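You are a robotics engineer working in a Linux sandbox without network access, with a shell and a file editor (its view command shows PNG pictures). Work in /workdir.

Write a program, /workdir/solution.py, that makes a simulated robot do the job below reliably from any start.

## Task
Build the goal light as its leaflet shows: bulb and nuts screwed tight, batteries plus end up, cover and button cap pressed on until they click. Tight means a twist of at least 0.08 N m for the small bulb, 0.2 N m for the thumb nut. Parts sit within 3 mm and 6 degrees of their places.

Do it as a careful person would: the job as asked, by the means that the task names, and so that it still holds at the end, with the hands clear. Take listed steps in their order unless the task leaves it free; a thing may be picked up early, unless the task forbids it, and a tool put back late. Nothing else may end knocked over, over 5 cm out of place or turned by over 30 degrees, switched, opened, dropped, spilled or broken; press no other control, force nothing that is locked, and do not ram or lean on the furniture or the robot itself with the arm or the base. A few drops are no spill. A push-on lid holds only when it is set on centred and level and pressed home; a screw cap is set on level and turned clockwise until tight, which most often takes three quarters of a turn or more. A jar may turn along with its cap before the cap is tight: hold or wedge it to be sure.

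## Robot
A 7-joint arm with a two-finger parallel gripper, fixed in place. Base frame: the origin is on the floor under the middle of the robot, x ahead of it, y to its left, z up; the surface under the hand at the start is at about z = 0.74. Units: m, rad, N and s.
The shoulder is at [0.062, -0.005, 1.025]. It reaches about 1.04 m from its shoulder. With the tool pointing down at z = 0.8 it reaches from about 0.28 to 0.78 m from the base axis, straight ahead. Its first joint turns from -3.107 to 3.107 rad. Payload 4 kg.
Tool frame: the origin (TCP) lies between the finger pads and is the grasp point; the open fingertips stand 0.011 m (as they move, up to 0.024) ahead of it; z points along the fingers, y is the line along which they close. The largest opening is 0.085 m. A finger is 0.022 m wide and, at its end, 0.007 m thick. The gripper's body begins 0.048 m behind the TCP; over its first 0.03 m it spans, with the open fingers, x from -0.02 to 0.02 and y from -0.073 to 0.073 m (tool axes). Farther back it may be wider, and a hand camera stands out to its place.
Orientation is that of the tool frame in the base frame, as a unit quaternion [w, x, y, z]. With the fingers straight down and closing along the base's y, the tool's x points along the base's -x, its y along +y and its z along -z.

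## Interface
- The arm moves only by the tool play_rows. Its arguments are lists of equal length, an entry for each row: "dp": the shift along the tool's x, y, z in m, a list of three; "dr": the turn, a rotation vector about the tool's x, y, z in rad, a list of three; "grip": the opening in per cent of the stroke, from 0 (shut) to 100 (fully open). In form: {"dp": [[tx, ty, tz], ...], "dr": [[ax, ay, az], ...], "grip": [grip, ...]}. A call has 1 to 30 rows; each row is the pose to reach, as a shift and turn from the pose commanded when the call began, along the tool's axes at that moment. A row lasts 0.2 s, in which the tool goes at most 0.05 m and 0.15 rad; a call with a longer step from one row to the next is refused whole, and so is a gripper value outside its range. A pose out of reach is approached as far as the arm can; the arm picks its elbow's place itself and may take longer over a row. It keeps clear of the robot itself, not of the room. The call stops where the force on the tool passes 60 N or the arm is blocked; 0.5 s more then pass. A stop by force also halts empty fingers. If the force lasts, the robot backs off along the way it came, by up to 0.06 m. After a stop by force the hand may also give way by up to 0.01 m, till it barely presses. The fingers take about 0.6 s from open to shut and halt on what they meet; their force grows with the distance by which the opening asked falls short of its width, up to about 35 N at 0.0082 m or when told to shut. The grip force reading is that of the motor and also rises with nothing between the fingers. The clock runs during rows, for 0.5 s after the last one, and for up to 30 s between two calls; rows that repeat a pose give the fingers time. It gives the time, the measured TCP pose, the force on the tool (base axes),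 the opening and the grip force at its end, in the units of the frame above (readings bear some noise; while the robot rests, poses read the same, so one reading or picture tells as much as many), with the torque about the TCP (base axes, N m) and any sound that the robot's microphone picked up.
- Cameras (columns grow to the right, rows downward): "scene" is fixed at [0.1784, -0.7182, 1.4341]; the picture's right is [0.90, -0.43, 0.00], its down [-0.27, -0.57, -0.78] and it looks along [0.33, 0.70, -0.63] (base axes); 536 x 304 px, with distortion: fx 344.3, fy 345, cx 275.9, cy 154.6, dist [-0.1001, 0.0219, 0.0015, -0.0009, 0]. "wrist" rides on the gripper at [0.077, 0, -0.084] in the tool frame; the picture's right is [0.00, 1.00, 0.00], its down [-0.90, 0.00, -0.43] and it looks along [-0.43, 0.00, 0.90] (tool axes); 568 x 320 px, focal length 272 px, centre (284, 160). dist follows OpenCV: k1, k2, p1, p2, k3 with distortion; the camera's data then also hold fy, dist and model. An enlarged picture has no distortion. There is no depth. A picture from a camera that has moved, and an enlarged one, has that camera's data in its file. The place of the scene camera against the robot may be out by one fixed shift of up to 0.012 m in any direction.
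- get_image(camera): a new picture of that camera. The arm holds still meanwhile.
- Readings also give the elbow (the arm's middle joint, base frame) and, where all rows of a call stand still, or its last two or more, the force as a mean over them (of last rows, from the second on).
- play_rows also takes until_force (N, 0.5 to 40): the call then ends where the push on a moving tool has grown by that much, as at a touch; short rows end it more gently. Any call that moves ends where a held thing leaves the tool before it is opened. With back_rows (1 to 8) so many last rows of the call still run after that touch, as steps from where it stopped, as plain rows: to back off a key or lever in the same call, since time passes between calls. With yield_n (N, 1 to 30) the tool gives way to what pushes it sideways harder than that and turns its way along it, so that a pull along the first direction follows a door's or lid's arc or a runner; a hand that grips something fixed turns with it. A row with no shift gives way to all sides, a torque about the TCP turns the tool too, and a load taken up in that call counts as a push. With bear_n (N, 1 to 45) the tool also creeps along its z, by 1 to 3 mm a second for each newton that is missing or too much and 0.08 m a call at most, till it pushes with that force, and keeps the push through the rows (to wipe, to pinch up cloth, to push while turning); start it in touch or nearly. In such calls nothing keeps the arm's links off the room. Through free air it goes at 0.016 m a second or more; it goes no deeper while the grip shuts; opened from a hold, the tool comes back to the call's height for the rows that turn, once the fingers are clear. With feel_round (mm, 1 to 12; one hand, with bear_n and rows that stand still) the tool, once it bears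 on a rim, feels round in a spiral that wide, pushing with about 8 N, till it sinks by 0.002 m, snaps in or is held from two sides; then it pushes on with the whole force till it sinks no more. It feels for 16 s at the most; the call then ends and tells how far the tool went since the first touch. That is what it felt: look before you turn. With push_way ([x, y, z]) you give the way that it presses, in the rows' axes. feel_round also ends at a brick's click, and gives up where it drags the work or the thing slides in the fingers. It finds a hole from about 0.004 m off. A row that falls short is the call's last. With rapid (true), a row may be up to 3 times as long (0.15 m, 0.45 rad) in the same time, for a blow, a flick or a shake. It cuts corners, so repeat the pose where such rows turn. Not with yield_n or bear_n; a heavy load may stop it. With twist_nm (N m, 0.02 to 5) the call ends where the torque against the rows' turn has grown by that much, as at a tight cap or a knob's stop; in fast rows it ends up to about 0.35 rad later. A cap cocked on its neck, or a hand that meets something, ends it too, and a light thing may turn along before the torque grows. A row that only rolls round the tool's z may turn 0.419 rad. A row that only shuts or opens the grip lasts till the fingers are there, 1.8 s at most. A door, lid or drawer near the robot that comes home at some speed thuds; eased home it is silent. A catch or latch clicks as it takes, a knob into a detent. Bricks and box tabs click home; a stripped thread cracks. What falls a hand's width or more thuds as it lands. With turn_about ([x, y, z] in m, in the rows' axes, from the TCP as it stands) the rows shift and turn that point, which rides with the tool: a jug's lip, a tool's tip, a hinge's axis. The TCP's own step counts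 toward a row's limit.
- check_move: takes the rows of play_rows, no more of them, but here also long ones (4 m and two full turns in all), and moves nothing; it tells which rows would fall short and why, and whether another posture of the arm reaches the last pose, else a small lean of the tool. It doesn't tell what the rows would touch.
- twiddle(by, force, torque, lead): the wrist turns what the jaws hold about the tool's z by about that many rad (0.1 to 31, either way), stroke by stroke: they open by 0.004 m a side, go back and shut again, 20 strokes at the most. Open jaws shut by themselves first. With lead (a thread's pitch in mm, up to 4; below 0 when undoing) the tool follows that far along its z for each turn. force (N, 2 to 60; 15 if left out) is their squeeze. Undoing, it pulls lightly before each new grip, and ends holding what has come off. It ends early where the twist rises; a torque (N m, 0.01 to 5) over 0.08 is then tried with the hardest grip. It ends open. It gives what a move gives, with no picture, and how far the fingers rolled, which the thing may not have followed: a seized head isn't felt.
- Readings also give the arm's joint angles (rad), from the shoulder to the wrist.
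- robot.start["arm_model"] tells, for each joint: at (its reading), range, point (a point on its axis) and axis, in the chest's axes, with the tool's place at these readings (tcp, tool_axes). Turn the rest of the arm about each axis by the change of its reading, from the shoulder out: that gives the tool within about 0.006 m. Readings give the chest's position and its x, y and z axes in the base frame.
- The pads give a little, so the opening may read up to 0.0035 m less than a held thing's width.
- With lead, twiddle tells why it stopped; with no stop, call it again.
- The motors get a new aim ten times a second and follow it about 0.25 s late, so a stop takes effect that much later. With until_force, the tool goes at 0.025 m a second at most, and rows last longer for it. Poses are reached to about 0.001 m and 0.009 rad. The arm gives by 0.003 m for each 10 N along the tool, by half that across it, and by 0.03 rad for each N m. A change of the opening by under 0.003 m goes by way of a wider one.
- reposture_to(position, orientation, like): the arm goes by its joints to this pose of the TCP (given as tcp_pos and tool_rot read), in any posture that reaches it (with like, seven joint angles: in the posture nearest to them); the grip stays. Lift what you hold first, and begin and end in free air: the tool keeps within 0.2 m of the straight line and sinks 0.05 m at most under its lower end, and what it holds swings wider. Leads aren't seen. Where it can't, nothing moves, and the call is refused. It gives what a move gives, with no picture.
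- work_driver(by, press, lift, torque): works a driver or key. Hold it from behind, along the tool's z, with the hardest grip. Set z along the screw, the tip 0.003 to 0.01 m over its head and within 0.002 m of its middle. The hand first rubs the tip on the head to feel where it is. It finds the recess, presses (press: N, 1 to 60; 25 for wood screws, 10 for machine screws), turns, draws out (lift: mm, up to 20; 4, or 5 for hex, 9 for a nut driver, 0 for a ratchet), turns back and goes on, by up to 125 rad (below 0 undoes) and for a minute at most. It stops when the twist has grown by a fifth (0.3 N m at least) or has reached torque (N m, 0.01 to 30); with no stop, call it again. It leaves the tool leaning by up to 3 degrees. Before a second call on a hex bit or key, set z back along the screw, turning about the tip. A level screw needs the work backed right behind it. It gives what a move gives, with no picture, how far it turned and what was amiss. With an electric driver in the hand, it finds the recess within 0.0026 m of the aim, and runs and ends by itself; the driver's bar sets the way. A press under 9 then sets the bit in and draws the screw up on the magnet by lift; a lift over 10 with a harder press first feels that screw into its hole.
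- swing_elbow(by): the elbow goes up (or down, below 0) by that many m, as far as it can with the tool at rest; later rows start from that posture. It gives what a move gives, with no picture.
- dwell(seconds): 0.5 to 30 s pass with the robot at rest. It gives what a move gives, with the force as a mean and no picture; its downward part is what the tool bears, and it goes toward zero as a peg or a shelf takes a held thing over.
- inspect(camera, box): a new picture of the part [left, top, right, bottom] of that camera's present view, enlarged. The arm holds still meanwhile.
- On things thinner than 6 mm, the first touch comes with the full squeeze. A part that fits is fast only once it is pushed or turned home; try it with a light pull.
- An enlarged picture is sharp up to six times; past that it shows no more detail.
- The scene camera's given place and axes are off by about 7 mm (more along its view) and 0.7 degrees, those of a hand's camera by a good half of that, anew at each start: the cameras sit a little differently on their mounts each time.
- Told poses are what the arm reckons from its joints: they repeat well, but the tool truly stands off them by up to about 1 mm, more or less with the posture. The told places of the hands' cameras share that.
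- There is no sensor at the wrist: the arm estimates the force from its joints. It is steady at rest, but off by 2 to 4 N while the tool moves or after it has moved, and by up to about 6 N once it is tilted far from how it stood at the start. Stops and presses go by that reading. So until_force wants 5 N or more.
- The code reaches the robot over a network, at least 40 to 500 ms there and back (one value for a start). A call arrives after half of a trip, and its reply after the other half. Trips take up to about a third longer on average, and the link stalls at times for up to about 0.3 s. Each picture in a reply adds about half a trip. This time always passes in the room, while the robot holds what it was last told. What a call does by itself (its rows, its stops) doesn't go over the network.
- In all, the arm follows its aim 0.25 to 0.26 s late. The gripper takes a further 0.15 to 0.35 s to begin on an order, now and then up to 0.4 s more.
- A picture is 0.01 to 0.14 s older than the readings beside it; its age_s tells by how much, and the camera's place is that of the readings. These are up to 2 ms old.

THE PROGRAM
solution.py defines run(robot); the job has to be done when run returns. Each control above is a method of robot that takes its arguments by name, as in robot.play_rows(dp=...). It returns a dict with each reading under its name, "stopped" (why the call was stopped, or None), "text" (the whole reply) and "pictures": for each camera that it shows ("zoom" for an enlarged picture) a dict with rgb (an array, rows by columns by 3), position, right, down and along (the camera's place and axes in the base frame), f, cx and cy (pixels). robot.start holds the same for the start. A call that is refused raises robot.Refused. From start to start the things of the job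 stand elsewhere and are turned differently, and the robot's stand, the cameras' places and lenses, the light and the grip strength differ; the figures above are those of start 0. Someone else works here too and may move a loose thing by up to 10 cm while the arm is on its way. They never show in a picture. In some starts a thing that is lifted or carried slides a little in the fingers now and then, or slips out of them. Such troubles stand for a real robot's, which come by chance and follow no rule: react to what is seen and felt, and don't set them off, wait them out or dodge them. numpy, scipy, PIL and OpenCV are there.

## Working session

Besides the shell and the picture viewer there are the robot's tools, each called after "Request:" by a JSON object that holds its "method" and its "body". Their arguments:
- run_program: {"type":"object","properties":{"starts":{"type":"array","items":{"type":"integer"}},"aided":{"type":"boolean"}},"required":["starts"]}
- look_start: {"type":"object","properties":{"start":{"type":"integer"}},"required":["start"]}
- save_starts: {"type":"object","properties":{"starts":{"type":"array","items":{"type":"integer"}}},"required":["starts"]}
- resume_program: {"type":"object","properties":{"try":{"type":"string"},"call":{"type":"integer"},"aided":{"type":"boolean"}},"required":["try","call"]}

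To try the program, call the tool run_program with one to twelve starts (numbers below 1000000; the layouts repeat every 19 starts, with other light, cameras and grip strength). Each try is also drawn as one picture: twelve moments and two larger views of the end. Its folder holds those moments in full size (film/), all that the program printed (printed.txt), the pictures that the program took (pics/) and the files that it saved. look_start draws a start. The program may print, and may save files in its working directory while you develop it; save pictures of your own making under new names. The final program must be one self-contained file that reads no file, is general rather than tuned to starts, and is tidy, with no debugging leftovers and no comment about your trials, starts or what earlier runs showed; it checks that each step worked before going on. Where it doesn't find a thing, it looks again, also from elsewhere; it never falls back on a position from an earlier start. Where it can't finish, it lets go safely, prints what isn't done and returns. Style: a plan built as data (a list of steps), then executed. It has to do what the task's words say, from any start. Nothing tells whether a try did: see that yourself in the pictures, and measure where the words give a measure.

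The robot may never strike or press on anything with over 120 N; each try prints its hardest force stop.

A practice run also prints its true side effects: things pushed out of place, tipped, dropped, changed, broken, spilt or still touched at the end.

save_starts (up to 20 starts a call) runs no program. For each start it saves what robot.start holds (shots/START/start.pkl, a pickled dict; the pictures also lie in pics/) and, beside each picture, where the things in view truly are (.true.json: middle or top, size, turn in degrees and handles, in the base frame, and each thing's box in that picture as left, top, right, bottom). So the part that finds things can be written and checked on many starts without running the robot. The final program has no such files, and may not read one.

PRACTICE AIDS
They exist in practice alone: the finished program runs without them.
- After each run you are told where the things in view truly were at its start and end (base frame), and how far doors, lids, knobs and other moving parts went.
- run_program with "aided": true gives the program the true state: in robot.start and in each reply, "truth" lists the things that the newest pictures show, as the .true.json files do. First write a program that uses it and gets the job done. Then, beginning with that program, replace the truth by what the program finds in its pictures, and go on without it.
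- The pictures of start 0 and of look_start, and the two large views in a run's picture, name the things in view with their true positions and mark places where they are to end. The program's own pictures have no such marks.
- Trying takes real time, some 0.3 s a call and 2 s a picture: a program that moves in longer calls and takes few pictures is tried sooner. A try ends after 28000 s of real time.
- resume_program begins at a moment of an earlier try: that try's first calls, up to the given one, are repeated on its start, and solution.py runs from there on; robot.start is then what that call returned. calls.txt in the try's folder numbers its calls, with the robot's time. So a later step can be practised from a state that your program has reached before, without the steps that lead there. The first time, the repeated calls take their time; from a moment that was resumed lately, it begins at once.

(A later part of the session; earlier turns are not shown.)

```bash
cd /workdir && sed -n 560,1130p solution.py
```

```text
        for goal in goals:
            poses += path(poses[-1], goal, pace) + [goal]
        stopped = self.play(poses[1:], None if grip is None else [grip] * (len(poses) - 1))
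        if not stopped and norm((self.pose - self.aim)[:3, 3]) > 2.5:
            stopped = self.play([self.aim] * 4)
        error, pressing = inv(self.aim) @ self.pose, self.force > 8
        if stopped or norm(error[:3, 3]) > (4 if pressing else 9):
            if not pressing:
                self.aim = self.pose
            raise Mishap(f"a move was cut short ({stopped or 'fell short'})")
        self.aim = self.aim @ pose(0.4 * error[:3, 3], turn(*0.4 * rotvec(error)))

    def settle(self, goal, point):
        """Feels its way to the goal, and corrects till this point of the tool is right over its place."""
        if self.touch(goal, force=10, pace=5):
            raise Mishap("something is in the way")
        for _ in range(4):
            self.move(goal, pace=15)
            if norm((apply(goal, point) - apply(self.pose, point))[:2]) < 0.3:
                return

    def touch(self, goal, force=6.0, pace=1.5):
        """A slow straight move that ends at a touch; returns whether there was one."""
        stopped = self.play(path(self.aim, goal, pace), until_force=force)
        if stopped and "force" not in stopped:
            raise Mishap(f"a move was cut short ({stopped})")
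        return bool(stopped)

        self.play([self.aim], [opening])

    def twiddle(self, **options):
        stopped = self.read(self.robot.twiddle(**options))
        self.aim, self.grip = self.pose, self.opening
        return stopped

    def raise_elbow(self):
        """Brings the elbow back over the arm once it has wandered off to one side."""
        if abs(self.joints[2]) > 0.6:
            self.read(self.robot.swing_elbow(by=0.2))

    def reposture(self, goal):
        """Goes to the goal and, if the arm finds a way, brings the elbow straight above the arm."""
        x, y, z, w = Rotation.from_matrix(goal[:3, :3]).as_quat()
        for last_try in (False, True):
            try:
                self.read(self.robot.reposture_to(
                    position=(goal[:3, 3] / 1000).tolist(), orientation=[w, x, y, z],
                    like=[azimuth(goal), 0.4, 0, 1.4, 0, 1.3, roll(goal)]))
                self.aim = goal if norm((goal - self.pose)[:3, 3]) < 3 else self.pose
                return
            except self.robot.Refused:
                if not last_try:
                    self.play([self.aim @ pose(axes=turn(0, 0, angle))
                               for angle in np.linspace(0, self.joints[6], 9)[1:]])
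                    self.move(goal)


# ---------------------------------------------------------------- pictures

class Camera:
    """The hand camera, with the error of its mount and the table's colour as it sees it."""

    def __init__(self, arm):
        self.arm = arm
        self.mount = np.eye(4)
        self.wood = None

    def look(self, points=None):
        """A picture, enlarged round the points if there are any."""
        if points is None:
            picture = self.arm.robot.get_image(camera="wrist")["pictures"]["wrist"]
        else:
            local = apply(inv(self.arm.pose @ CAMERA @ self.mount), points)
            pixels = FRAME / 2 + FOCAL * local[:, :2] / np.maximum(local[:, 2:], 20)
            low, high = np.clip([pixels.min(0) - 8, pixels.max(0) + 8], 0, FRAME)
            half = FRAME / 2 * np.clip(((high - low) / FRAME).max(), 0.2, 1)
            middle = np.clip((low + high) / 2, half, FRAME - half)
            box = np.rint([*(middle - half), *(middle + half)]).astype(int).tolist()
            picture = self.arm.robot.inspect(camera="wrist", box=box)["pictures"]["zoom"]
        return View(self, picture, self.arm.pose, self.arm.opening)


class View:
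    def __init__(self, camera, picture, tool, opening):
        self.camera, self.tool, self.opening = camera, tool, opening
        self.focal, self.centre = picture["f"], np.array([picture["cx"], picture["cy"]]) - 0.5
        self.image = cv2.GaussianBlur(picture["rgb"].astype(np.float32), (0, 0), 0.8)
        self.hide_fingers()

    def hide_fingers(self):
        self.fields, self.shares = {}, None
        self.clear = np.ones(self.image.shape[:2], np.float32)
        for block in fingers(self.opening, -52):
            self.hide(apply(self.tool, block.corners), 1.0)

    @property
    def pose(self):
        return self.tool @ CAMERA @ self.camera.mount

    def project(self, points):
        local = apply(inv(self.pose), points)
        return self.centre + self.focal * local[..., :2] / np.maximum(local[..., 2:], 5)

    def scale(self, point):
        """Pixels to the millimetre at this point."""
        return self.focal / max(apply(inv(self.pose), point)[2], 30)

    def hide(self, points, margin):
        """Leaves out the part of the picture that these points enclose."""
        hull = cv2.convexHull(np.rint(self.project(points)).astype(np.int32))
        cv2.fillConvexPoly(self.clear, hull, 0)
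        cv2.polylines(self.clear, [hull], True, 0, 1 + int(2 * margin * self.scale(points.mean(0))))

    def without(self, things):
        """A copy of the view that leaves these things out."""
        view = copy(self)
        view.clear = self.clear.copy()
        for thing in things:
            view.hide(thing.hull, 3)
        return view

    def sample(self, layer, pixels):
        pixels = pixels.astype(np.float32).reshape(-1, pixels.shape[-2], 2)
        return cv2.remap(layer, pixels, None, cv2.INTER_LINEAR)

    def shows(self, points):
        return self.sample(self.clear, self.project(np.atleast_2d(points)))[0] > 0.99

    def in_sight(self, points, bodies):
        seen = self.shows(points)
        rays = self.pose[:3, 3] - points[seen]
        rays /= norm(rays, axis=1, keepdims=True)
        trail = points[seen, None] + rays[:, None] * np.r_[0:30:1.5, 30:130:3][:, None]
        seen[seen] = ~np.any([body.holds(trail).any(1) for body in bodies], 0)
        return seen

    def contour(self, thing, others=()):
        """The points of a thing's edges that are in sight, their pixels and their normals there."""
        points, tangents = np.hsplit(thing.edges(self.pose[:3, 3]), 2)
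        seen = self.in_sight(points, (thing, *others))
        pixels = self.project(points[seen])
        along = self.project(points[seen] + 0.1 * tangents[seen]) - pixels
        normals = along[:, ::-1] * (-1, 1) / np.maximum(norm(along, axis=1, keepdims=True), 1e-9)
        return points[seen], pixels, normals

    def field(self, blur):
        """At each pixel the doubled direction of the edge there, of length 1 where it is clear."""
        blur = max(0.5, round(2 * blur) / 2)
        if blur not in self.fields:
            image = cv2.GaussianBlur(self.image, (0, 0), blur)
            gain = 2.5 * np.hypot(blur, 1.2) / 8 / (image.mean(2, keepdims=True) + 25)
            dx, dy = (gain * cv2.Sobel(image, -1, *order) for order in ((1, 0), (0, 1)))
            xx, yy, xy = (dx * dx).sum(2), (dy * dy).sum(2), (dx * dy).sum(2)
            field = np.dstack([xx - yy, 2 * xy]) / (xx + yy + 0.1 ** 2)[..., None]
            self.fields[blur] = (field * self.clear[..., None]).astype(np.float32)
        return self.fields[blur]

    def edge_offsets(self, pixels, normals, window):
        """How far along its normal the nearest strong edge lies from each pixel, and if one does."""
        steps = np.arange(-window - 1, window + 1.1, 0.5)
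        across = pixels[:, None] + steps[:, None] * normals[:, None]
        tangents = normals[:, None, ::-1] * (-1, 1)
        profile = sum(self.sample(self.image, across + s * tangents) for s in (-1.5, 0, 1.5)) / 3
        slope = norm(profile[:, 2:] - profile[:, :-2], axis=2)
        before, here, after, steps = slope[:, :-2], slope[:, 1:-1], slope[:, 2:], steps[2:-2]
        merit = here * ((here > before) & (here >= after)) * np.exp(-0.85 * (steps / window) ** 2)
        best = np.arange(len(pixels)), merit.argmax(1)
        bend = np.minimum(before[best] - 2 * here[best] + after[best], -1e-6)
        offsets = steps[best[1]] + np.clip(0.25 * (before[best] - after[best]) / bend, -0.5, 0.5)
        found = merit[best] > 1 + 0.012 * profile.mean((1, 2))
        return offsets, found & (self.sample(self.clear, pixels + offsets[:, None] * normals)[0] > 0.99)

    def chroma(self):
        level = np.log(self.image + 4)
        return level[..., :2] - level[..., 1:], level.mean(2)

    def colour(self, name):
        """How much each pixel is of this colour, from 0 to 1."""
        if self.shares is None:
            chroma, level = self.chroma()
            warm, gold = np.moveaxis(chroma, 2, 0)
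            odd = ramp(norm(chroma - self.camera.wood, axis=2), 0.11, 0.22)
            table, weight = (cv2.blur((1.001 - odd) * layer, (121, 121)) for layer in (level, 1))
            light = level - table / weight
            grey, bright = ramp(norm(chroma, axis=2), 0.3, 0.15), ramp(light, 0.2, 0.35)
            self.shares = dict(
                foreign=np.maximum(odd, bright), bright=bright, grey=grey,
                pale=grey * ramp(light, -0.6, -0.3), black=grey * ramp(light, -0.1, -0.3),
                red=ramp(warm, 0.6, 1.0), blue=ramp(warm + gold, -0.12, -0.35),
                yellow=ramp(gold, 0.42, 0.65) * (warm < 0.6),
                purple=ramp(gold, -0.15, -0.3) * ramp(warm, 0.1, 0.2))
        return self.shares[name].astype(np.float32)


def support(views, thing, others=(), grain=0.4, shifts=np.zeros((1, 3))):
    """For each shift of the thing, the share of its contour that the pictures bear out."""
    total, count = np.zeros(len(shifts)), 12
    for view in views:
        points, _, normals = view.contour(thing, others)
        if len(points):
            every = 1 + len(points) * len(shifts) // 100_000
            x, y = normals[::every].T
            field = view.field(grain * view.scale(thing.middle))
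            found = view.sample(field, view.project(points[::every] + shifts[:, None]))
            total += (found[..., 0] @ (x * x - y * y) + found[..., 1] @ (2 * x * y)) * len(points) / len(x)
            count += len(points)
    return total / count


def tint(views, thing, others=()):
    """How much of a thing's surface has the colour that it should have, in the best view."""
    points = apply(thing.pose, np.vstack([arc(*ring)[:, :3] for ring in thing.kind.painted]))
    best = 0.0
    for view in views:
        seen = points[view.in_sight(points, (thing, *others))]
        if len(seen):
            shares = view.sample(view.colour(thing.kind.colour), view.project(seen))
            best = max(best, shares.sum() / (len(seen) + 4))
    return best


def search(views, thing, poses, span, others=(), axes=np.eye(3)[:, :2], step=2.0):
    """The thing at the best of these poses, each shifted on a grid along these axes."""
    ticks = np.arange(-span, span + 0.1, step)
    shifts = np.array(list(product(ticks, repeat=axes.shape[1]))) @ axes.T
    scores = np.array([support(views, thing.at(frame), others, step / 2, shifts) for frame in poses])
    which, shift = np.unravel_index(scores.argmax(), scores.shape)
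    return thing.at(shifted(poses[which], shifts[shift]))


def fit(views, thing, freedom, others=(), axes=np.eye(3), reach=2.5, mount=(0,) * 6):
    """Moves the thing till its edges meet those in the pictures, and returns their support.

    `freedom` is how far it may be expected to lie off along and about the axes; `mount` is the
    same for the camera on the hand, which is then corrected as well.
    """
    spread, total = np.array([*freedom, *mount], float), np.zeros(12)
    for window in (reach, reach * 0.6, reach * 0.4, 0.8, 0.6, 0.5):
        rows, offsets, limits = [], [], []
        for view in views:
            points, pixels, normals = view.contour(thing, others)
            if len(points) == 0:
                continue
            width = max(1.5, window * view.scale(thing.middle))
            offset, found = view.edge_offsets(pixels, normals, width)
            local = apply(inv(view.pose), points)
            depthwise = -(normals * (pixels - view.centre)).sum(1)
            pull = np.column_stack([view.focal * normals, depthwise]) / local[:, 2:]
            push = pull @ view.pose[:3, :3].T
            rows.append(np.hstack([push @ axes, np.cross(points - thing.middle, push) @ axes,
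                                   -pull, -np.cross(local, pull)])[found])
            offsets.append(offset[found])
            limits.append(np.full(found.sum(), max(0.5, width / 3)))
        if not rows:
            return 0.0
        rows, offsets, limits = np.vstack(rows) * spread, np.hstack(offsets), np.hstack(limits)
        change = np.zeros(12)
        for _ in range(6):
            weighted = rows.T / (1 + ((offsets - rows @ change) / limits) ** 2) / 4
            change = np.linalg.solve(weighted @ rows + np.eye(12), weighted @ offsets - total)
        total += change
        shift, swing, mount_shift, mount_swing = (change * spread).reshape(4, 3)
        thing.pose = shifted(turned(thing.pose, turn(*axes @ swing), thing.middle), axes @ shift)
        views[0].camera.mount = views[0].camera.mount @ pose(mount_shift, turn(*mount_swing))
    return support(views, thing, others)[0]


# ---------------------------------------------------------------- the table

CELL = 3.0
GRID = np.stack(np.meshgrid(np.arange(270, 1020, CELL), np.arange(-660, 840, CELL), indexing="ij"), -1)
ON_TABLE = (4, 4, 0, 0, 0, 0.1)
SURE = 1.0     # the merit from which a thing counts as found
LIKELY = 0.75  # the merit from which the hand keeps clear of it


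def level(height):
    return np.dstack([GRID, np.full(GRID.shape[:2], TABLE + height)])


def layers(views, colour, height):
    """For each view, the colour of the grid's cells at this height and whether it shows them."""
    pixels = [view.project(level(height)) for view in views]
    return (np.array([view.sample(view.colour(colour), p) for view, p in zip(views, pixels)]),
            np.array([view.sample(view.clear, p) > 0.99 for view, p in zip(views, pixels)]))


def chart(views, colour, height):
    shares, shown = layers(views, colour, height)
    return ((shares * shown).sum(0) / np.maximum(shown.sum(0), 1)).astype(np.float32)


def opened(mask):
    return cv2.morphologyEx(mask.astype(np.uint8), cv2.MORPH_OPEN, np.ones((3, 3)))


def patches(views, kind, height):
    """For each cell, how much of this kind's colour shows at this height."""
    return np.minimum(chart(views, kind.colour, height), chart(views, "foreign", height))


def find_base(views, parts):
    """The base, from the largest purple patch and then from its edges."""
    purple = opened(chart(views, BASE.colour, PLATE) > 0.4)
    patches = cv2.findContours(purple, cv2.RETR_EXTERNAL, cv2.CHAIN_APPROX_NONE)[0]
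    if patches:
        columns, rows = max(patches, key=cv2.contourArea)[:, 0].T
        corners = cv2.boxPoints(cv2.minAreaRect(GRID[rows, columns].astype(np.float32)))
        x, y = min(corners[1] - corners[0], corners[2] - corners[1], key=norm)
        middle = BASE_SHAPE.middle * (1, 1, 0)
        poses = [pose((*corners.mean(0), TABLE), turn(0, 0, atan2(y, x) + half + off)) @ pose(-middle)
                 for half in (0, pi) for off in (-0.06, -0.03, 0, 0.03, 0.06)]
        base = search(views, Thing(BASE, poses[0], parts, sure=True), poses, 24, step=3)
        if fit(views, base, ON_TABLE, reach=4) > 0.25:
            return base
    raise Mishap("the base is not to be seen")


def calibrate(views, base):
    """Corrects the camera's mount and the base's place from views of the base from three sides."""
    places = np.hstack([search([view], base, [base.pose], 22).pose[:2, 3] for view in views])
    rows = np.vstack([np.hstack([np.eye(2), -view.tool[:2, :2]]) for view in views])
    x, y, forward, sideways = np.linalg.lstsq(rows, places, rcond=None)[0]
    base.pose[:2, 3] = x, y
    views[0].camera.mount = views[0].camera.mount @ pose(CAMERA[:3, :3].T @ (forward, sideways, 0))
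    return [fit(views, base, (10, 10, 0, 0, 0, 0.05), reach=reach, mount=(4, 4, 4, 0.01, 0.01, 0.01))
            for reach in (6, 4, 2.5)][-1]


def likelihood(views, kind):
    """For each cell, how much the colours round it are those of this kind standing there."""
    total = 0
    for colour, height, inner, outer, weight in kind.cues:
        ticks = np.arange(-(outer // CELL), outer // CELL + 1) * CELL
        distance = np.hypot(ticks, ticks[:, None])
        ring = ((distance >= inner) & (distance <= outer)).astype(np.float32)
        total = total + weight * cv2.filter2D(chart(views, colour, height), -1, ring / ring.sum())
    return total


def peaks(values, count):
    """The places and values of the highest local maxima."""
    tops = np.argwhere((values >= cv2.dilate(values, np.ones((9, 9)))) & (values > 0.1))
    best = sorted(map(tuple, tops), key=lambda cell: -values[cell])[:count]
    return [(GRID[cell], values[cell]) for cell in best]


def resting(kind, place, headings, fall=(0, 0)):
    """The poses, one for each heading, of a thing that rests with its middle over the place."""
    thing = Thing(kind, pose(axes=turn(0, fall[0], 0) @ turn(0, 0, fall[1])))
    frame = shifted(thing.pose, (*-thing.middle[:2], -thing.floor))
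    return [pose(place, turn(0, 0, angle)) @ frame for angle in headings]


def postures(kind, place):
    """Batches of poses over the place: one for each way to rest and each half circle."""
    for fall in (UPRIGHT, *kind.falls):
        span = 2 * pi if 0 < fall[0] < pi else kind.period or 0.01
        headings = np.arange(0, span, min(0.16, 8 / kind.shape.size))
        for batch in np.array_split(headings, ceil(span / pi)):
            yield resting(kind, place, batch, fall)


def leaning(views, thing, others):
    """The thing tipped and shifted freely, step by step, for as long as it fits the pictures better."""
    for step in (3, 3, 3, 3, 2, 2, 1.5):
        angle = 2 * step / thing.shape.size
        swings = np.vstack([np.zeros(3), np.eye(3), -np.eye(3)])
        poses = [turned(thing.pose, turn(*angle * swing), thing.middle) for swing in swings]
        thing = search(views, thing, poses, 2 * step, others, np.eye(3), step)
        thing = search(views, thing, twists(thing, 25 / thing.shape.radius), 0, others, step=step)
    fit(views, thing, (3, 3, 3, 0.1, 0.1, 0.1), others)
    return thing.at(raised(thing.pose, max(TABLE - thing.floor, 0)))


def measure(views, thing, others, span, turns=0):
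    """Corrects the place and heading of a thing at rest; returns its edges' support."""
    turning = bool(thing.kind.period or abs(thing.pose[2, 2]) < 0.7)
    reach = norm(thing.corners[:, :2] - thing.middle[:2], axis=1).max()
    angles = 2.5 / reach * np.arange(-turns * turning, turns * turning + 1)
    poses = [turned(thing.pose, turn(0, 0, angle), thing.middle) for angle in angles]
    thing.pose = search(views, thing, poses, span, others, step=1.5).pose
    return fit(views, thing, (4, 4, 0, 0, 0, 0.1 * turning), others, reach=3)


def likelier(plain, other, margin):
    """Of two accounts, each a thing and its support, the plain one unless the other is clearly better."""
    return other if other[1] > plain[1] + margin else plain


def follow_base(view, base, others):
    """The base as a picture shows it, and its support; it may have been nudged."""
    seen = base.at(base.pose), search([view], base, [base.pose], 4.5, others, step=1.5)
    return likelier(*[(thing, fit([view], thing, (3, 3, 0, 0, 0, 0.01), others)) for thing in seen], 0.04)


def twists(thing, reach):
    """The thing's pose, turned in small steps up to this far either way about its own axis."""
    step = 1.5 / thing.shape.radius
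    count = int(min(reach, thing.kind.period / 2) / step)
    return [thing.pose @ pose(axes=turn(0, 0, k * step)) for k in range(-count, count + 1)]


def follow_load(view, held, others, lifted=True, swing=0.3):
    """The part in the hand as a picture shows it, and its support.

    The closing fingers may push it aside; once it is lifted it may slide down, twist or swing.
    """
    closing = view.tool[:3, 1]
    axes = np.column_stack([np.cross(closing, -UP), closing, -UP])
    span, ways, freedom = (4, axes[:, 2:], (0.2, 0.4, 2)) if lifted else (2, axes[:, :2], (1.5, 1, 0.2))
    slid = search([view], held, twists(held, held.kind.twist), span, others, ways, step=1)
    slid_edges = fit([view], slid, (*freedom, 0.005, 0.005, 0.02), others, axes, reach=1.2)

    pinch = apply(view.tool, (0, 0, fingertip(view.opening) - PINCH))
    span, step = (9, 1.5) if swing < 0.5 else (18, 3)
    poses = [raised(turned(held.pose, turn(*closing * angle), pinch), -span / 2)
             for angle in np.arange(-swing, swing + 0.01, 0.04 * step)]
    swung = search([view], held, poses, span, others, axes[:, ::2], step)
    swung = search([view], swung, twists(swung, held.kind.twist), 3, others, axes[:, ::2], 1.5)
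    swung_edges = fit([view], swung, (3, 1, 3, 0.01, 0.1, 0.03), others, axes, reach=step)
    return likelier((slid, slid_edges), (swung, swung_edges * (swung.distance(pinch) < 6)), 0.12)


def find_in_seat(view, step, base):
    """The step's part as a picture shows it in its seat or askew on it, if it is there."""
    poses = [base.pose @ step.seat(height) for height in np.arange(step.home, step.rim + 1, 1.5)]
    part, others, turning = Thing(step.kind, poses[0]), [base], 0.08 * bool(step.kind.period)
    inside = search([view], part, poses, 0, others, step=1.5)
    inside = search([view], inside, twists(inside, pi), 0, others, step=1.5)
    edges = fit([view], inside, (0.6, 0.6, 3, 0.03, 0.03, turning), others)
    askew = search([view], part, poses[1::2], 9, others, step=1.5)
    askew_edges = fit([view], askew, (3, 3, 3, 0.15, 0.15, 2 * turning), others, reach=4)
    possible = askew.floor > TABLE + step.home - 2
    part, edges = likelier((inside, edges), (askew, askew_edges * possible), 0.15)
    return part if edges > 0.5 and tint([view], part, others) > 0.15 else None


class Bench:
    """What is known of the things on the table."""

    def __init__(self):
        self.base = None
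        self.loose = []
        self.leads = []          # things that may be there
        self.mistaken = []       # things that a closer look did not bear out
        self.clutter = np.empty((0, 3))
        self.area = None         # the part of the table that the kit was spread over
        self.backdrop = []       # the first views of the table, with the kit left out

    def things(self, but=None):
        return [thing for thing in (self.base, *self.loose) if thing and thing is not but]

    def obstacles(self, but=None):
        """Points on everything, or on everything that rises above the floor of this one thing."""
        points = np.vstack([self.clutter] + [thing.hull for thing in self.things(but)])
        return points[points[:, 2] > but.floor + 1] if but else points

    def of_kind(self, kind):
        return [thing for thing in (*self.base.parts, *self.loose) if thing.kind is kind]

    def missing(self, kind):
        """How many of this kind are not known for sure."""
        return kind.count - sum(thing.sure for thing in self.of_kind(kind))

    def recognise(self, views):
        """Finds the loose things of the kit, and charts whatever else stands on the table.

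        At first they all stand upright; one that later shows up in a new place is only a lead.
        """
        known, self.loose, first = [thing for thing in self.loose if thing.sure], [], not self.backdrop
        near = 1 - 0.6 * ramp(norm(GRID - self.base.middle[:2], axis=2), 400, 520)
        self.accept([self.judge(views, thing.kind, [thing.pose], 3) for thing in known], sure=True)
        self.leads = list(self.standing(views, near))
        self.accept(self.leads * first, sure=True)
        self.leads += [] if first else self.fallen(views, near)
        self.accept(self.leads, sure=False)
        if first:
            self.backdrop = [view.without(self.loose) for view in views]
            self.area = cv2.convexHull(np.float32([thing.middle[:2] for thing in self.things()]))[:, 0]
        self.chart_clutter(views)

    def standing(self, views, near):
        """Candidates for missing things that stand on the table."""
        ground = near * (cv2.blur(chart(views, "foreign", 10), (51, 51)) < 0.7)
        ground *= self.base.distance(level(10)) > 8
        for kind in filter(self.missing, LOOSE_KINDS):
            for place, cue in peaks(likelihood(views, kind) * ground, kind.count + 5):
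                poses = resting(kind, (*place, TABLE), np.arange(0, kind.period or 0.1, 0.13))
                thing = self.judge(views, kind, poses, 12, cue)
                yield thing
                if thing.merit > 1.15:
                    ground *= thing.distance(level(10)) > 3

    def fallen(self, views, near):
        """Candidates for missing parts, lying any way up, where their colour has newly appeared."""
        fitted = [part.carried(self.base.pose) for part in self.base.parts]
        rest, outside = [view.without(self.loose + fitted) for view in views], self.base.distance(level(10))
        for kind in filter(self.missing, LOOSE_KINDS):
            size = int(max(kind.shape.height, 24) / CELL)
            for floor, region in ((0, outside > -5), (PLATE, outside < 10)):
                before = cv2.dilate(patches(self.backdrop, kind, floor + 15), np.ones((5, 5)))
                new = np.maximum(patches(rest, kind, floor + 15) - before, 0)
                blobs = cv2.blur(new, (size, size)) - 1.5 * cv2.blur(new, (2 * size, 2 * size))
                for place, cue in peaks(3 * blobs * near * region, 3):
                    for poses in postures(kind, (*place, TABLE + floor)):
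                        yield self.judge(views, kind, poses, 21, 2 * cue)

    def judge(self, views, kind, poses, span, cue=1.0):
        """The thing that fits best near these poses, with its merit."""
        thing, others = Thing(kind, poses[0]), self.things()
        views = [view for view in views if view.shows(thing.hull).mean() > 0.3]
        thing = search(views, thing, poses, span, others, step=3)
        measure(views, thing, others, span=0)
        return self.rate(views, thing, cue)

    def rate(self, views, thing, cue=1.0):
        """The thing with the merit of its edges, its colour and its place."""
        others = self.things()
        edges, colour = support(views, thing, others)[0], tint(views, thing, others)
        looks = edges + 0.4 * ramp(colour, 0.03, 0.35) + 0.1 * (colour - 0.7) + 0.2 * min(cue, 1)
        doubts = sum(wrong.kind is thing.kind and apart(wrong, thing) < 20 for wrong in self.mistaken)
        remote = ramp(apart(thing, self.base), 420, 600)
        clash = any(thing.overlaps(other) for other in (self.loose if thing.nested else others))
        return replace(thing, merit=looks - 0.15 * doubts - 0.2 * remote - clash)

    def accept(self, candidates, sure):
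        for thing in sorted(candidates, key=lambda thing: -thing.merit):
            alone = not any(other.distance(thing.middle) < 3 or thing.overlaps(other) for other in self.loose)
            wanted = thing.kind.count > len(self.of_kind(thing.kind))
            if thing.merit > (SURE if sure else LIKELY) and alone and wanted:
                self.loose.append(replace(thing, sure=sure))

    def identify(self, views, lead):
        """Makes out from close views whether the part is near the lead, and how it rests or leans."""
        kind, place = lead.kind, lead.middle[:2]
        self.leads = [other for other in self.leads if other.kind is not kind or apart(other, lead) > 25]
        rivals = [other for other in self.loose
                  if not other.sure and other.kind is not kind and apart(other, lead) < 25]
        self.loose = [other for other in self.loose
                      if other.sure or (other.kind is not kind and other not in rivals)]
        rivals = [self.judge(views, rival.kind, [rival.pose], 9) for rival in rivals]
        floors = {0, round(lead.floor - TABLE), PLATE * (self.base.distance(lead.middle) < 10)}
        span = 3 * round(5 + kind.shape.size / 9)
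        rests = [self.judge(views, kind, poses, span)
                 for floor in floors for poses in postures(kind, (*place, TABLE + floor))]
        rests.sort(key=lambda thing: -thing.merit)
        leans = [self.rate(views, leaning(views, thing, self.things())) for thing in (lead, *rests[:4])]

        def evidence(thing):
            points = sum(len(view.contour(thing, self.things())[0]) for view in views)
            return points * (thing.merit + 0.08 * (thing in rests) - 0.85)

        thing = max(rests[:4] + leans, key=evidence)
        if thing.merit > max([SURE, *[rival.merit for rival in rivals]]):
            self.loose.append(replace(thing, sure=True))
            self.clutter = self.clutter[thing.distance(self.clutter * (1, 1, 0) + UP * thing.middle[2]) > 12]
        else:
            self.mistaken.append(lead)
            self.accept(rivals, sure=False)

    def chart_clutter(self, views):
        """Carves out the space through which some view sees the table; the rest may be filled."""
        filled = (chart(views, "foreign", 10) > 0.6) & (GRID[..., 0] > self.area[:, 0].min() - 50)
        for thing in self.things():
            filled &= thing.distance(level(10)) > 12
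        filled, tops = opened(filled) > 0, level(0)
        for height in range(10, 280, 20):
            shares, shown = layers(views, "foreign", height)
            filled &= opened(filled & ~(shown & (shares < 0.3)).any(0)) > 0
```

```bash
cd /workdir && sed -n 1130,1480p solution.py
```

```text
            filled &= opened(filled & ~(shown & (shares < 0.3)).any(0)) > 0
            tops[filled, 2] = TABLE + height + 15
        tops = tops[::3, ::3].reshape(-1, 3)
        self.clutter = tops[tops[:, 2] > TABLE]

    def unchanged(self, view, near):
        """Whether the loose things near this point that the picture shows are still in their places."""
        nudges = 2.0 * np.array(list(product((-1, 0, 1), (-1, 0, 1), (0,))))
        return all(support([view], thing, self.things(thing), 1.0, nudges).max() > 0.2
                   for thing in self.loose if thing.distance(near) < 130
                   and view.in_sight(thing.corners + 3 * UP, self.things(thing)).all())


# ---------------------------------------------------------------- ways to take hold

LEANS = np.arange(-31, 32) * 0.1


@dataclass
class Grasp:
    grip: Grip
    spin: float              # the turn about the part's own axis, which leaves it looking the same
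    lean: float              # of the hand against the part, about the closing line
    back: float = 0.0        # how much less deep than usual
    aside: float = 0.0       # how far off the middle of the pads
    opening: float = STROKE
    room: float = 0.0        # between the hand and other things
    leaves: float = 0.0      # the slant in which the part can be set down again
    direct: bool = False     # whether the part can go straight onto its seat

    def poses(self, thing):
        """The pose of the hand, and of the part in it."""
        grip, part = self.grip, thing.pose @ pose(axes=turn(0, 0, self.spin))
        tips = fingers(grip.width, -50)
        axes = turn(pi / 2 * grip.lengthwise, 0, 0) @ hand_axes(grip.yaw, self.lean)
        behind = fingertip(grip.width) - PINCH + self.back
        hold = pose((0, 0, grip.tips + PINCH), axes) @ pose((self.aside, 0, -behind))
        if abs(self.lean) < 1 and not grip.lengthwise:
            hold = raised(hold, max(0, 2 - lowest(hold, tips, 0)))
        frame = raised(part @ hold, max(0, 2 - lowest(part @ hold, tips, thing.floor)))
        return frame, inv(frame) @ part

    def above(self, thing, gap, at_least=0):
        """The hand drawn back till its fingertips are this far over the thing."""
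        frame = self.poses(thing)[0]
        height = max(thing.corners[:, 2].max() - TABLE + gap, -at_least * frame[2, 2])
        return within_reach(backed(frame, height - lowest(frame, fingers(self.opening, -50))))


def workable(frame, floor):
    """Whether the hand is upright enough for its housing to stay off the floor."""
    return frame[2, 2] < -np.cos(0.95) and lowest(frame, HOUSING, floor) > 8


def setting_down(load, leeway):
    """The hand pose over the origin that rests its load on the table, as upright as may be.

    With it come the slant in which the load will rest, and by how much it has to tip to get there.
    """
    kind = load.kind
    for tipped, spin in (UPRIGHT, *kind.falls):
        spins = spin + np.arange(0, 2 * pi - 0.01, kind.period or pi / 48)
        ups = np.column_stack(polar(-np.sin(tipped), -spins, np.cos(tipped) + 0 * spins))
        up = max(ups @ (DOWN @ load.pose[:3, :3]).T, key=lambda up: up[2])
        for short in np.linspace(0, leeway, 4):
            axis, angle = np.cross(up, UP), max(np.arccos(min(up[2], 1)) - short, 0)
            if angle < 0.95:
                frame = over_origin(load, turn(*axis * angle / max(norm(axis), 1e-9)) @ DOWN)
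                if workable(frame, TABLE):
                    return frame, tipped, short
    return over_origin(load, DOWN), slant(pose(axes=DOWN) @ load.pose), 1.0


def over_origin(load, axes):
    part = load.carried(pose(axes=axes))
    return pose((*-part.middle[:2], TABLE - part.floor), axes)


def grasps(thing, grips, leans, backs):
    """The grasps that come from above, with the fingers closing along a roughly level line."""
    for grip in grips:
        for spin in np.arange(0, 2 * pi - 0.01, 2 * pi if grip.lengthwise else thing.kind.period or pi / 24):
            axes = thing.pose[:3, :3] @ turn(0, 0, spin) @ turn(pi / 2 * grip.lengthwise, 0, 0)
            up = axes[2] @ turn(0, 0, grip.yaw)
            for lean, back in product(leans if abs(up[1]) < 0.45 else (), backs):
                if up @ (np.sin(lean), 0, np.cos(lean)) > 0.58 and abs(lean) >= grip.least_lean:
                    yield Grasp(grip, spin, lean, back * grip.slack)


def costed(thing, candidates):
    """Those of the grasps that the arm reaches, each with its cost."""
    for grasp in candidates:
        frame, hold = grasp.poses(thing)
        if reachable(frame) and reachable(raised(frame, 25)) and workable(frame, thing.floor):
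            down, grasp.leaves, short = setting_down(Thing(thing.kind, hold), thing.kind.leeway)
            tilt = max(norm(split(frame)[0]), norm(split(down)[0]))
            folded = ramp(stretch(backed(frame, 100)), FOLDED + 80, FOLDED)
            awkward = 6 * tilt + 10 * abs(frame[2, 1]) + 15 * short + 0.7 * abs(roll(frame))
            yield 15 * grasp.leaves + 25 * folded + awkward + 4 * bool(grasp.back), grasp


def cramped(room):
    """The cost of having only this much room for the hand."""
    return np.interp(room, (-1, 3, 14), (60, 11, 0), left=np.inf)


def choose(thing, points, grips, leans, backs=(0,), asides=(0,)):
    """The grasp that costs least and has the most room, if there is one that touches nothing else."""
    options = [(cost + abs(aside), replace(grasp, aside=aside))
               for cost, grasp in costed(thing, grasps(thing, grips, leans, backs)) for aside in asides]
    best, least = None, np.inf
    for cost, grasp in sorted(options, key=lambda option: option[0]):
        if cost > least:
            break
        frame, width = grasp.poses(thing)[0], grasp.grip.width
        shut = clearance([frame], width, points)
        if cost + cramped(shut) >= least or clearance([frame], width + 4, thing.hull) < 0:
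            continue
        for spare, risk in ((18, 0), (9, 2), (5, 12)):
            opening = min(width + spare, STROKE)
            room = min(clearance([frame], opening, points), shut)
            if cost + risk + cramped(room) < least:
                best, least = replace(grasp, opening=opening, room=room), cost + risk + cramped(room)
    return best


def seat_grasp(thing, points):
    """The best grasp from which the part can go straight onto its seat, if there is a good one."""
    grasp = choose(thing, points, thing.kind.grips[:1], (0,)) if slant(thing.pose) < 0.2 else None
    return replace(grasp, direct=True) if grasp and (grasp.room > 3 or thing.nested) else None


def carrying_grasp(thing, points):
    """The best grasp to take the part to a better place, and to right it if it has toppled."""
    return choose(thing, points, thing.kind.grips, LEANS, (0, 1), (0, -4.5, 4.5))


def promising(thing, points):
    """Whether the part can be taken onto its seat from here or, if it has toppled, be righted."""
    if slant(thing.pose) < 0.5:
        return bool(seat_grasp(thing, points))
    grasp = carrying_grasp(thing, points)
    return bool(grasp) and grasp.leaves < slant(thing.pose) - 0.4


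def outlooks(thing, points):
    """Hand poses from which the camera sees the thing closely, from up to three sides."""
    for side in (-2, 0, 2):
        for away, lean in product(thing.shape.size + np.array([120, 180, 240, 300]), (-0.3, 0)):
            axes = hand_axes(azimuth(thing.pose) + pi + side, lean)
            frame = within_reach(pose(thing.middle, axes) @ pose((0, 0, -away)), away)
            if reachable(frame) and stretch(frame) > FOLDED + 50 and clearance([frame], STROKE, points) > 30:
                yield frame
                break


def free_spots(bench, load, down, opening, near):
    """Poses in which the hand can set its load down on the table, the best places first."""
    points = bench.obstacles()
    places = [place for place in GRID[::6, ::6].reshape(-1, 2)
              if 400 < norm(place) < 690 and cv2.pointPolygonTest(bench.area, tuple(place), True) > -10
              and bench.base.distance(np.array([*place, TABLE + 10])) > 30]
    room = {tuple(place): norm(points[:, :2] - place, axis=1).min() for place in places}
    wanted = load.shape.radius + 50 + 50 * norm(split(down)[0])
    for place in sorted(room, key=lambda p: norm(near - p) / 10 - min(room[p], wanted))[:60]:
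        frames = [pose((*place, 0), turn(0, 0, yaw)) @ down for yaw in np.arange(0, 2 * pi, pi / 8)]
        for frame in sorted(frames, key=lambda frame: abs(roll(frame))):
            above = backed(frame, 60)
            if (reachable(frame) and reachable(above) and stretch(above) > FOLDED + 60
                    and clearance([frame], opening, points, load) > 12):
                yield frame


def at_rest(thing, tipped):
    """The thing as it settles on the table, in this slant, once it is let go."""
    axis = np.cross(UP, thing.pose[:3, 2])
    swing = axis / max(norm(axis), 1e-9) * (tipped - slant(thing.pose))
    thing = thing.at(turned(thing.pose, turn(*swing), thing.corners[thing.corners[:, 2].argmin()]))
    return thing.at(raised(thing.pose, TABLE - thing.floor))


def free_spot(bench, load, opening, near):
    """Where the hand best sets its load down to take it again, and the slant in which it will rest."""
    down, tipped, _ = setting_down(load, load.kind.leeway + 0.06)
    first = None
    for frame, _ in zip(free_spots(bench, load, down, opening, near), range(48)):
        if promising(at_rest(load.carried(frame), tipped), bench.obstacles()):
            return frame, tipped
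        first = frame if first is None else first
    if first is None:
        raise Mishap("there is no free spot on the table")
    return first, tipped


# ---------------------------------------------------------------- the work

STATIONS = ((510, 100, 0.12), (510, -180, 0.12), (560, -330, 0.3), (720, -160, 0.44),
            (720, 110, 0.44), (720, 380, 0.44), (560, 500, 0.3), (510, 380, 0.12))
HOME = pose((520, 60, 1050), hand_axes(pi))
NUDGES = ((0, 0), (0, 0), (1, 0), (-1, 0), (0, 1), (0, -1), (2, 0), (-2, 0))


@dataclass(frozen=True)
class Screw:
    pitch: float
    swing: float     # the hand turns this far to either side, which keeps it clear of other parts
    strokes: int     # quick strokes with a light grip before the tightening
    tight: float     # N m that it has to withstand
    firm: float      # N m for the last stroke, as far as the fingers can give that


@dataclass(frozen=True)
class Step:
    """Heights are those of the part's underside above the table."""
    name: str
    kind: Kind
    at: tuple
    heading: float
    looks: tuple     # heights at which the part is lined up by eye
    rim: float       # where it lands if it misses
    entry: float     # how far it goes in by itself
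    home: float
    screw: Screw = None
    click: bool = False
    covers: bool = False    # whether it goes over a part that only rests in its seat

    def seat(self, height):
        swing = self.screw.swing if self.screw else 0
        return pose((*self.at, height), turn(0, 0, self.heading + swing))


class Builder:
    def __init__(self, robot):
        self.arm = Arm(robot)
        self.camera = Camera(self.arm)
        self.bench = Bench()
        self.load = None         # the part in the hand, in the tool frame
        self.surveys = 0
        self.calibrated = False
        self.unsure = True       # whether the table has to be looked over before going on
        self.begun = None        # the last step whose part was carried to its seat
        self.done = []

    @property
    def held(self):
        return self.load.carried(self.arm.pose)

    # ------------------------------------------------------------ getting about

    def travel(self, goal, opening=None):
        """Up, across and down again, just high enough to clear what stands in the way."""
        start, points = self.arm.aim, self.bench.obstacles()
        widest = max(self.arm.opening, opening or 0)
        bodies = hand(widest) + [self.load] * bool(self.load)
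        for height in np.arange(max(start[2, 3], goal[2, 3]), 1125, 12):
            leave = within_reach(raised(start, height - start[2, 3]))
            arrive = within_reach(backed(goal, height - goal[2, 3]))
            way = [leave] + path(leave, arrive, 20)
            if all(lowest(frame, bodies) > 25 and clearance([frame], widest, points, self.load) > 14
                   for frame in way):
                break
        self.arm.move(leave, pace=25)
        if not self.load:
            self.arm.raise_elbow()
        self.arm.move(arrive, goal, grip=opening)

    # ------------------------------------------------------------ looking

    def survey(self):
        """Looks over the whole table, each time from somewhat different places."""
        phase = 2.4 * self.surveys
        shift = min(self.surveys, 1) * np.array([20 * np.cos(phase), 35 * np.sin(phase)])
        self.surveys += 1
        views = []
        for x, y, lean in STATIONS:
            axes = hand_axes(pi, lean)
            eye = (*np.add((x, y), shift), TABLE + 430)
            station = within_reach(pose(eye - axes @ CAMERA[:3, 3], axes))
            if views:
                self.arm.raise_elbow()
                self.arm.move(station)
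            else:
                self.travel(station, opening=0)
            views.append(self.camera.look())
        if self.camera.wood is None:
            self.camera.wood = np.median([view.chroma()[0][20:180] for view in views], (0, 1, 2))
        self.bench.base = find_base(views, self.bench.base.parts if self.bench.base else ())
        if not self.calibrated:
            self.calibrate()
            for view in views:
                view.hide_fingers()
        self.bench.recognise(views)

    def calibrate(self):
        base, views = self.bench.base, []
        for yaw, high in ((1, 1), (0.5, 1), (0.5, 0), (1, 0), (1.5, 0), (1.5, 1)):
            station = pose((0, -60 * high, 94 + 140 * high), hand_axes(yaw * pi))
            self.arm.move(base.pose @ station, grip=STROKE)
            views.append(self.camera.look(base.corners if high else apply(base.pose, arc(55, PLATE)[:, :3])))
        self.calibrated = calibrate(views, base) > 0.7
        if not self.calibrated:
            self.camera.mount = np.eye(4)
            raise Mishap("the views of the base do not agree")

    def confirm(self, thing, span, turns):
        """Takes a close look at a loose thing, which corrects its place; returns by how much."""
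        view, others = self.camera.look(thing.corners), self.bench.things(thing)
        expected = thing.at(thing.pose)
        edges = measure([view], thing, others, span, turns)
        if edges < 0.4:
            self.bench.mistaken.append(expected)
            self.bench.loose.remove(thing)
            raise Mishap(f"no {thing.kind.name} is where one was expected")
        return moved(thing, expected)

    def watch_base(self, step, part):
        """A picture of the seat and its part, which corrects the place of the base."""
        base = self.bench.base
        around = apply(base.pose, arc(42, PLATE, step.at)[:, :3])
        view = self.camera.look(np.vstack([part.corners, around]))
        seen, edges = follow_base(view, base, [part])
        if edges < 0.3:
            raise Mishap("the base is not where it was")
        base.pose = seen.pose
        return view

    def watch_load(self, view, lifted=True):
        """Corrects the pose of the part in the hand."""
        part, edges = follow_load(view, self.held, self.bench.things(), lifted)
        if edges < 0.3:
            raise Mishap(f"the {part.kind.name} is not in the fingers as it should be")
        self.load.pose = inv(self.arm.pose) @ part.pose

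    def find_load(self):
        """Finds the part in the hand, however far it has swung; returns by how much it has moved."""
        expected = self.held
        part, edges = follow_load(self.camera.look(), expected, self.bench.things(), swing=pi)
        if edges > 0.4:
            self.load.pose = inv(self.arm.pose) @ part.pose
        return moved(self.held, expected)

    def view_seat(self, step):
        """The part as it is seen in or on its seat, if it is there."""
        expected = Thing(step.kind, self.bench.base.pose @ step.seat(step.home))
        view = self.watch_base(step, expected)
        return find_in_seat(view, step, self.bench.base)

    def sits(self, step, part, highest, twist=0.06):
        """Whether the part is centred, low enough, level and rightly turned in its seat."""
        off = inv(self.bench.base.pose @ step.seat(highest)) @ part.pose
        return norm(off[:2, 3]) < 2.5 and off[2, 3] < 2.2 and slant(off) < 0.07 and abs(heading(off)) < twist
```

```bash
cd /workdir && sed -n 1480,1770p solution.py
```

```text
        return norm(off[:2, 3]) < 2.5 and off[2, 3] < 2.2 and slant(off) < 0.07 and abs(heading(off)) < twist

    # ------------------------------------------------------------ taking and putting down

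    def examine(self, lead):
        """Looks at a lead from close by and from several sides."""
        reach = lead.shape.size + 20
        around, views = lead.middle + Block(*[-reach, reach] * 3).corners * (1, 1, 0.5), []
        for frame in outlooks(lead, self.bench.obstacles()):
            self.travel(frame, STROKE)
            views.append(self.camera.look(around))
        self.bench.identify(views, lead)

    def find(self, kind):
        """The nearest loose part of this kind, once the best leads on any missing one are followed up."""
        bench = self.bench
        for _ in range(3):
            leads = [lead for lead in bench.leads if lead.kind is kind and lead.merit > 0.3]
            if leads and bench.missing(kind):
                self.examine(max(leads, key=lambda lead: lead.merit))
        choice = [thing for thing in bench.loose if thing.kind is kind and thing.sure]
        if not choice:
            raise Mishap(f"no {kind.name} is to be seen")
        return min(choice, key=lambda thing: apart(thing, bench.base))

    def fetch(self, step):
        """Takes a part so that it can go onto its seat, by way of a free spot if need be."""
        for _ in range(6):
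            thing = self.find(step.kind)
            in_the_way = self.bench.base.distance(thing.middle * (1, 1, 0) + TABLE * UP) < 0
            if step.covers and self.begun is step and not in_the_way:
                self.recheck()
            thing.sure = False
            grasp = self.approach(thing)
            self.take(thing, grasp)
            if grasp.direct and not (step.covers and in_the_way):
                return
            self.put_down()
        raise Mishap(f"the {step.kind.name} could not be stood within easy reach")

    def approach(self, thing):
        """Brings the open hand right over the thing, measuring it on the way; returns the grasp."""
        for _ in range(3):
            points = self.bench.obstacles(thing)
            grasp = seat_grasp(thing, points) or carrying_grasp(thing, points)
            if not grasp:
                raise Mishap(f"there is no way to take hold of the {thing.kind.name}")
            self.travel(grasp.above(thing, 50, at_least=150), grasp.opening)
            if self.confirm(thing, span=9, turns=12) < 4:
                break
        if not self.bench.unchanged(self.camera.look(), thing.middle):
            raise Mishap("something has been moved")
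        self.arm.move(grasp.above(thing, 14))
        self.confirm(thing, span=6, turns=2)
        self.arm.move(grasp.above(thing, 5))
        return grasp

    def take(self, thing, grasp):
        arm, (frame, hold) = self.arm, grasp.poses(thing)
        if arm.touch(frame, force=9, pace=5):
            raise Mishap(f"the fingers met something on their way to the {thing.kind.name}")
        arm.set_grip(grasp.grip.width - grasp.grip.squeeze)
        if not -4 < arm.opening - grasp.grip.width < 2 or norm((arm.pose - frame)[:3, 3]) > 3.5:
            arm.set_grip(grasp.opening)
            raise Mishap(f"the fingers did not close on the {thing.kind.name}")
        self.bench.loose.remove(thing)
        arm.sounds.clear()
        self.load = Thing(thing.kind, inv(arm.pose) @ frame @ hold)
        self.load.pose[1, 3] -= self.load.middle[1]
        self.watch_load(self.camera.look(self.held.corners), lifted=False)

    def let_go(self, spare=9.0):
        part, self.load = self.held, None
        self.arm.set_grip(self.arm.opening + spare + 2)
        return part

    def put_down(self):
        """Rests the part in the hand on a free spot of the table."""
        for _ in range(3):
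            frame, tipped = free_spot(self.bench, self.load, self.arm.opening + 12, self.arm.pose[:2, 3])
            self.travel(raised(frame, 30))
            if self.find_load() < 4:
                break
        spare = lowest(frame, fingers(self.arm.opening, -50)) - 1
        self.arm.touch(raised(frame, -np.clip(spare, 3, 20)), force=5, pace=2)
        part = self.let_go()
        stands = slant(part.pose) < 0.1 and abs(part.floor - TABLE) < 3
        part = replace(at_rest(part, tipped), merit=np.inf, sure=stands)
        self.bench.loose.append(part)
        self.bench.leads += [] if stands else [part]

    def empty_hand(self):
        """Draws the hand up a little, and puts down whatever is still between the fingers."""
        lift = np.clip(TABLE + 190 - self.arm.aim[2, 3], 1, 60)
        self.arm.move(within_reach(raised(self.arm.aim, lift)), pace=15)
        if abs(self.arm.joints[2]) > 1.6:
            self.arm.move(within_reach(raised(self.arm.aim, TABLE + 350 - self.arm.aim[2, 3])))
            self.arm.reposture(raised(HOME, 40))
        if self.arm.opening < self.arm.grip + 1.5:
            self.load = None
        if self.load:
            self.find_load()
            self.put_down()

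    # ------------------------------------------------------------ fitting

    def over_seat(self, step, height, nudge=(0, 0)):
        """The hand pose that holds the part at this height over its seat."""
        return self.bench.base.pose @ step.seat(height) @ inv(self.load.pose) @ pose((*nudge, 0))

    def line_up(self, step, height, nudge=(0, 0)):
        self.watch_load(self.watch_base(step, self.held))
        goal = self.over_seat(step, height, nudge)
        if norm(split(goal)[0]) > 0.25 or not reachable(goal):
            raise Mishap(f"the {step.kind.name} has swung too far in the fingers")
        self.arm.settle(goal, self.load.pose[:3, 3])

    def insert(self, step):
        """Brings the part over its seat and lowers it till it is in; one that is in is turned straight."""
        self.begun = step
        if self.sits(step, self.held, step.entry, twist=pi):
            self.arm.move(self.over_seat(step, self.held.pose[2, 3] - TABLE))
            return self.held
        self.travel(self.over_seat(step, step.looks[0]))
        for height in step.looks[1:]:
            self.line_up(step, height)
        for nudge in NUDGES:
            self.line_up(step, step.rim + 2.5, nudge)
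            height = np.inf
            while self.held.pose[2, 3] - TABLE < height - 0.4:
                height = self.held.pose[2, 3] - TABLE
                self.arm.touch(raised(self.arm.aim, step.entry - 1.5 - height), force=7)
                if self.held.pose[2, 3] - TABLE < step.entry + 1.5:
                    return self.held
            self.arm.move(raised(self.arm.aim, step.looks[-1] - height), pace=10)
        raise Mishap(f"the {step.kind.name} does not go in")

    def screw(self, step, part):
        """Runs the part down its thread in quick strokes, then tightens it."""
        arm, screw, grip = self.arm, step.screw, step.kind.grips[0]
        axis, sweep = part.pose[:3, 3], 2 * screw.swing
        if self.load:
            arm.move(turned(arm.aim, turn(0, 0, -sweep), axis))
            self.let_go(spare=7)
        height = (step.entry + step.home) / 2 + grip.tips + fingertip(grip.width)
        start = pose((*axis[:2], TABLE + height), hand_axes(heading(self.bench.base.pose @ step.seat(0))))
        wide, light = grip.width + 9, grip.width - 3
        arm.move(start, grip=wide)
        angles = np.linspace(0, sweep, ceil(sweep / 0.4) + 1)
        rows = [(angle, light) for angle in angles] + [(angle, wide) for angle in angles[::-1]]
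        count = int(screw.strokes * ramp(axis[2] - TABLE, step.home, step.entry - 1))
        batch = 30 // len(rows)
        for done in range(1, count, batch):
            strokes = rows * min(batch, count - done)
            stopped = arm.play([arm.aim @ pose(axes=turn(0, 0, angle)) for angle, _ in strokes],
                               [opening for _, opening in strokes])
            if stopped:
                raise Mishap(f"the turning was cut short ({stopped})")

        def tighten(torque):
            arm.move(raised(start, (step.home - step.entry) / 2 + 0.5), grip=wide)
            stopped = arm.twiddle(by=sweep - 0.08, force=15, torque=torque, lead=screw.pitch)
            return "twist" in stopped

        if not any(tighten(screw.tight) for _ in range(12)):
            raise Mishap(f"the {step.kind.name} does not come tight")
        tighten(screw.firm)

    def click(self, step, part):
        """Presses the part home, with the fingertips on its top if the grip is not enough."""
        arm = self.arm
        if self.load:
            if not arm.heard("snap"):
                arm.touch(raised(arm.aim, TABLE + step.home - 7 - part.pose[2, 3]), force=16, pace=0.8)
            part = self.let_go()
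        for force in (25, 40):
            if not arm.heard("snap"):
                above = pose(part.pose[:3, 3] + UP * (part.shape.height + fingertip(0) + 8), arm.aim[:3, :3])
                arm.move(above)
                arm.set_grip(0)
                arm.touch(raised(above, -32), force=force, pace=1.0)
        if not arm.heard("snap"):
            raise Mishap(f"the {step.kind.name} does not click")

    def viewpoint(self, step, axes):
        """A hand pose right over the seat, with the fingertips clear of the part in it."""
        top = step.seat(step.home + step.kind.shape.height + 45)
        return within_reach(pose((self.bench.base.pose @ top)[:3, 3], axes))

    def left_in_seat(self, step):
        """After a mishap: the part if it is in its seat; if not, it may yet lie on top of it."""
        bench, grip = self.bench, step.kind.grips[0]
        axes = (bench.base.pose @ step.seat(0))[:3, :3] @ hand_axes(grip.yaw)
        self.travel(self.viewpoint(step, axes), min(grip.width + 18, STROKE))
        part = self.view_seat(step)
        if part and self.sits(step, part, step.entry):
            bench.loose = [thing for thing in bench.loose if thing.sure or apart(thing, part) > 25]
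            return part
        on_top = Thing(step.kind, bench.base.pose @ step.seat(step.rim), merit=0.5)
        bench.leads.append(replace(part, merit=np.inf, nested=True) if part else on_top)
        return None

    def record(self, done):
        self.done = done
        self.bench.base.parts = tuple(Thing(step.kind, step.seat(step.home), sure=True) for step in done)

    def recheck(self):
        """Makes sure that a mishap with the next part has not knocked the last one out of its place."""
        *earlier, self.begun = done = self.done
        self.record(earlier)
        if not self.left_in_seat(self.begun):
            raise Mishap(f"the {self.begun.kind.name} is no longer in its place")
        self.record(done)

    def install(self, step):
        part = None
        if self.unsure:
            self.empty_hand()
            self.survey()
            if self.begun is step and self.bench.missing(step.kind):
                part = self.left_in_seat(step)
        self.unsure = True
        if not part:
            self.fetch(step)
            part = self.insert(step)
        try:
            if step.screw:
                self.screw(step, part)
            elif step.click:
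                self.click(step, part)
        finally:
            if self.load:
                self.let_go()
        self.arm.move(self.viewpoint(step, self.arm.aim[:3, :3]), pace=25)
        part = self.view_seat(step)
        if not (part and self.sits(step, part, step.home)):
            raise Mishap(f"the {step.kind.name} does not sit in its place")
        self.record([*self.done, step])
        self.unsure = False

    def withdraw(self):
        self.empty_hand()
        self.travel(HOME)


# ---------------------------------------------------------------- the plan

ATTEMPTS = 12
BULB_THREAD = Screw(pitch=3, swing=1.2, strokes=6, tight=0.11, firm=0.14)
NUT_THREAD = Screw(pitch=1, swing=0.49, strokes=40, tight=0.23, firm=0.33)
PLAN = [
    Step("screw in the bulb", BULB, (0, 0), pi, (70, 52), rim=44, entry=37, home=28.5, screw=BULB_THREAD),
    Step("set the reflector", REFLECTOR, (0, 0), -pi / 2, (90, 52), rim=44, entry=28, home=28),
    Step("set the lens", LENS, (0, 0), pi, (98, 44), rim=35, entry=28, home=28, covers=True),
    Step("set the guard", GUARD, (0, 0), pi / 2, (134, 48), rim=39.5, entry=28, home=28, covers=True),
    Step("screw on the first nut", NUT, STUDS[0], 1.5 * pi, (72, 49), rim=39.5, entry=38, home=31.5,
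         screw=NUT_THREAD),
    Step("screw on the second nut", NUT, STUDS[1], 0.5 * pi, (72, 49), rim=39.5, entry=38, home=31.5,
         screw=NUT_THREAD),
    Step("put in the first battery", BATTERY, CELLS[0], pi / 2, (85, 66), rim=58, entry=30, home=30),
    Step("put in the second battery", BATTERY, CELLS[1], pi / 2, (95, 66), rim=58, entry=30, home=30),
    Step("press on the cover", COVER, HOLDER, pi / 2, (94, 66), rim=58, entry=50.5, home=48, click=True),
    Step("press on the button cap", CAP, BUTTON, pi, (70, 50), rim=40.5, entry=36, home=32.5, click=True),
]


def run(robot):
    builder, mishaps = Builder(robot), Counter()

    def worked(name, action, *arguments):
        try:
            action(*arguments)
            return True
        except (Mishap, robot.Refused) as mishap:
            print(f"While trying to {name}: {mishap}.")
            mishaps[name] += 1
            return False

    worked("get ready", builder.arm.reposture, HOME)
    while len(builder.done) < len(PLAN) and max(mishaps.values(), default=0) < ATTEMPTS:
        step = PLAN[len(builder.done)]
        worked(step.name, builder.install, step)
    for _ in range(ATTEMPTS):
        if worked("withdraw", builder.withdraw):
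            break
    for step in PLAN[len(builder.done):]:
        print(f"Not done: {step.name}.")
```

```bash
cd /workdir && cp solution.py /tmp/solution_final_035.py && python3 -m pyflakes solution.py 2>&1 | head; md5sum solution.py
```

```text
python3.13: No module named pyflakes
bd485309059da016ff606a704222e3e5  solution.py
```

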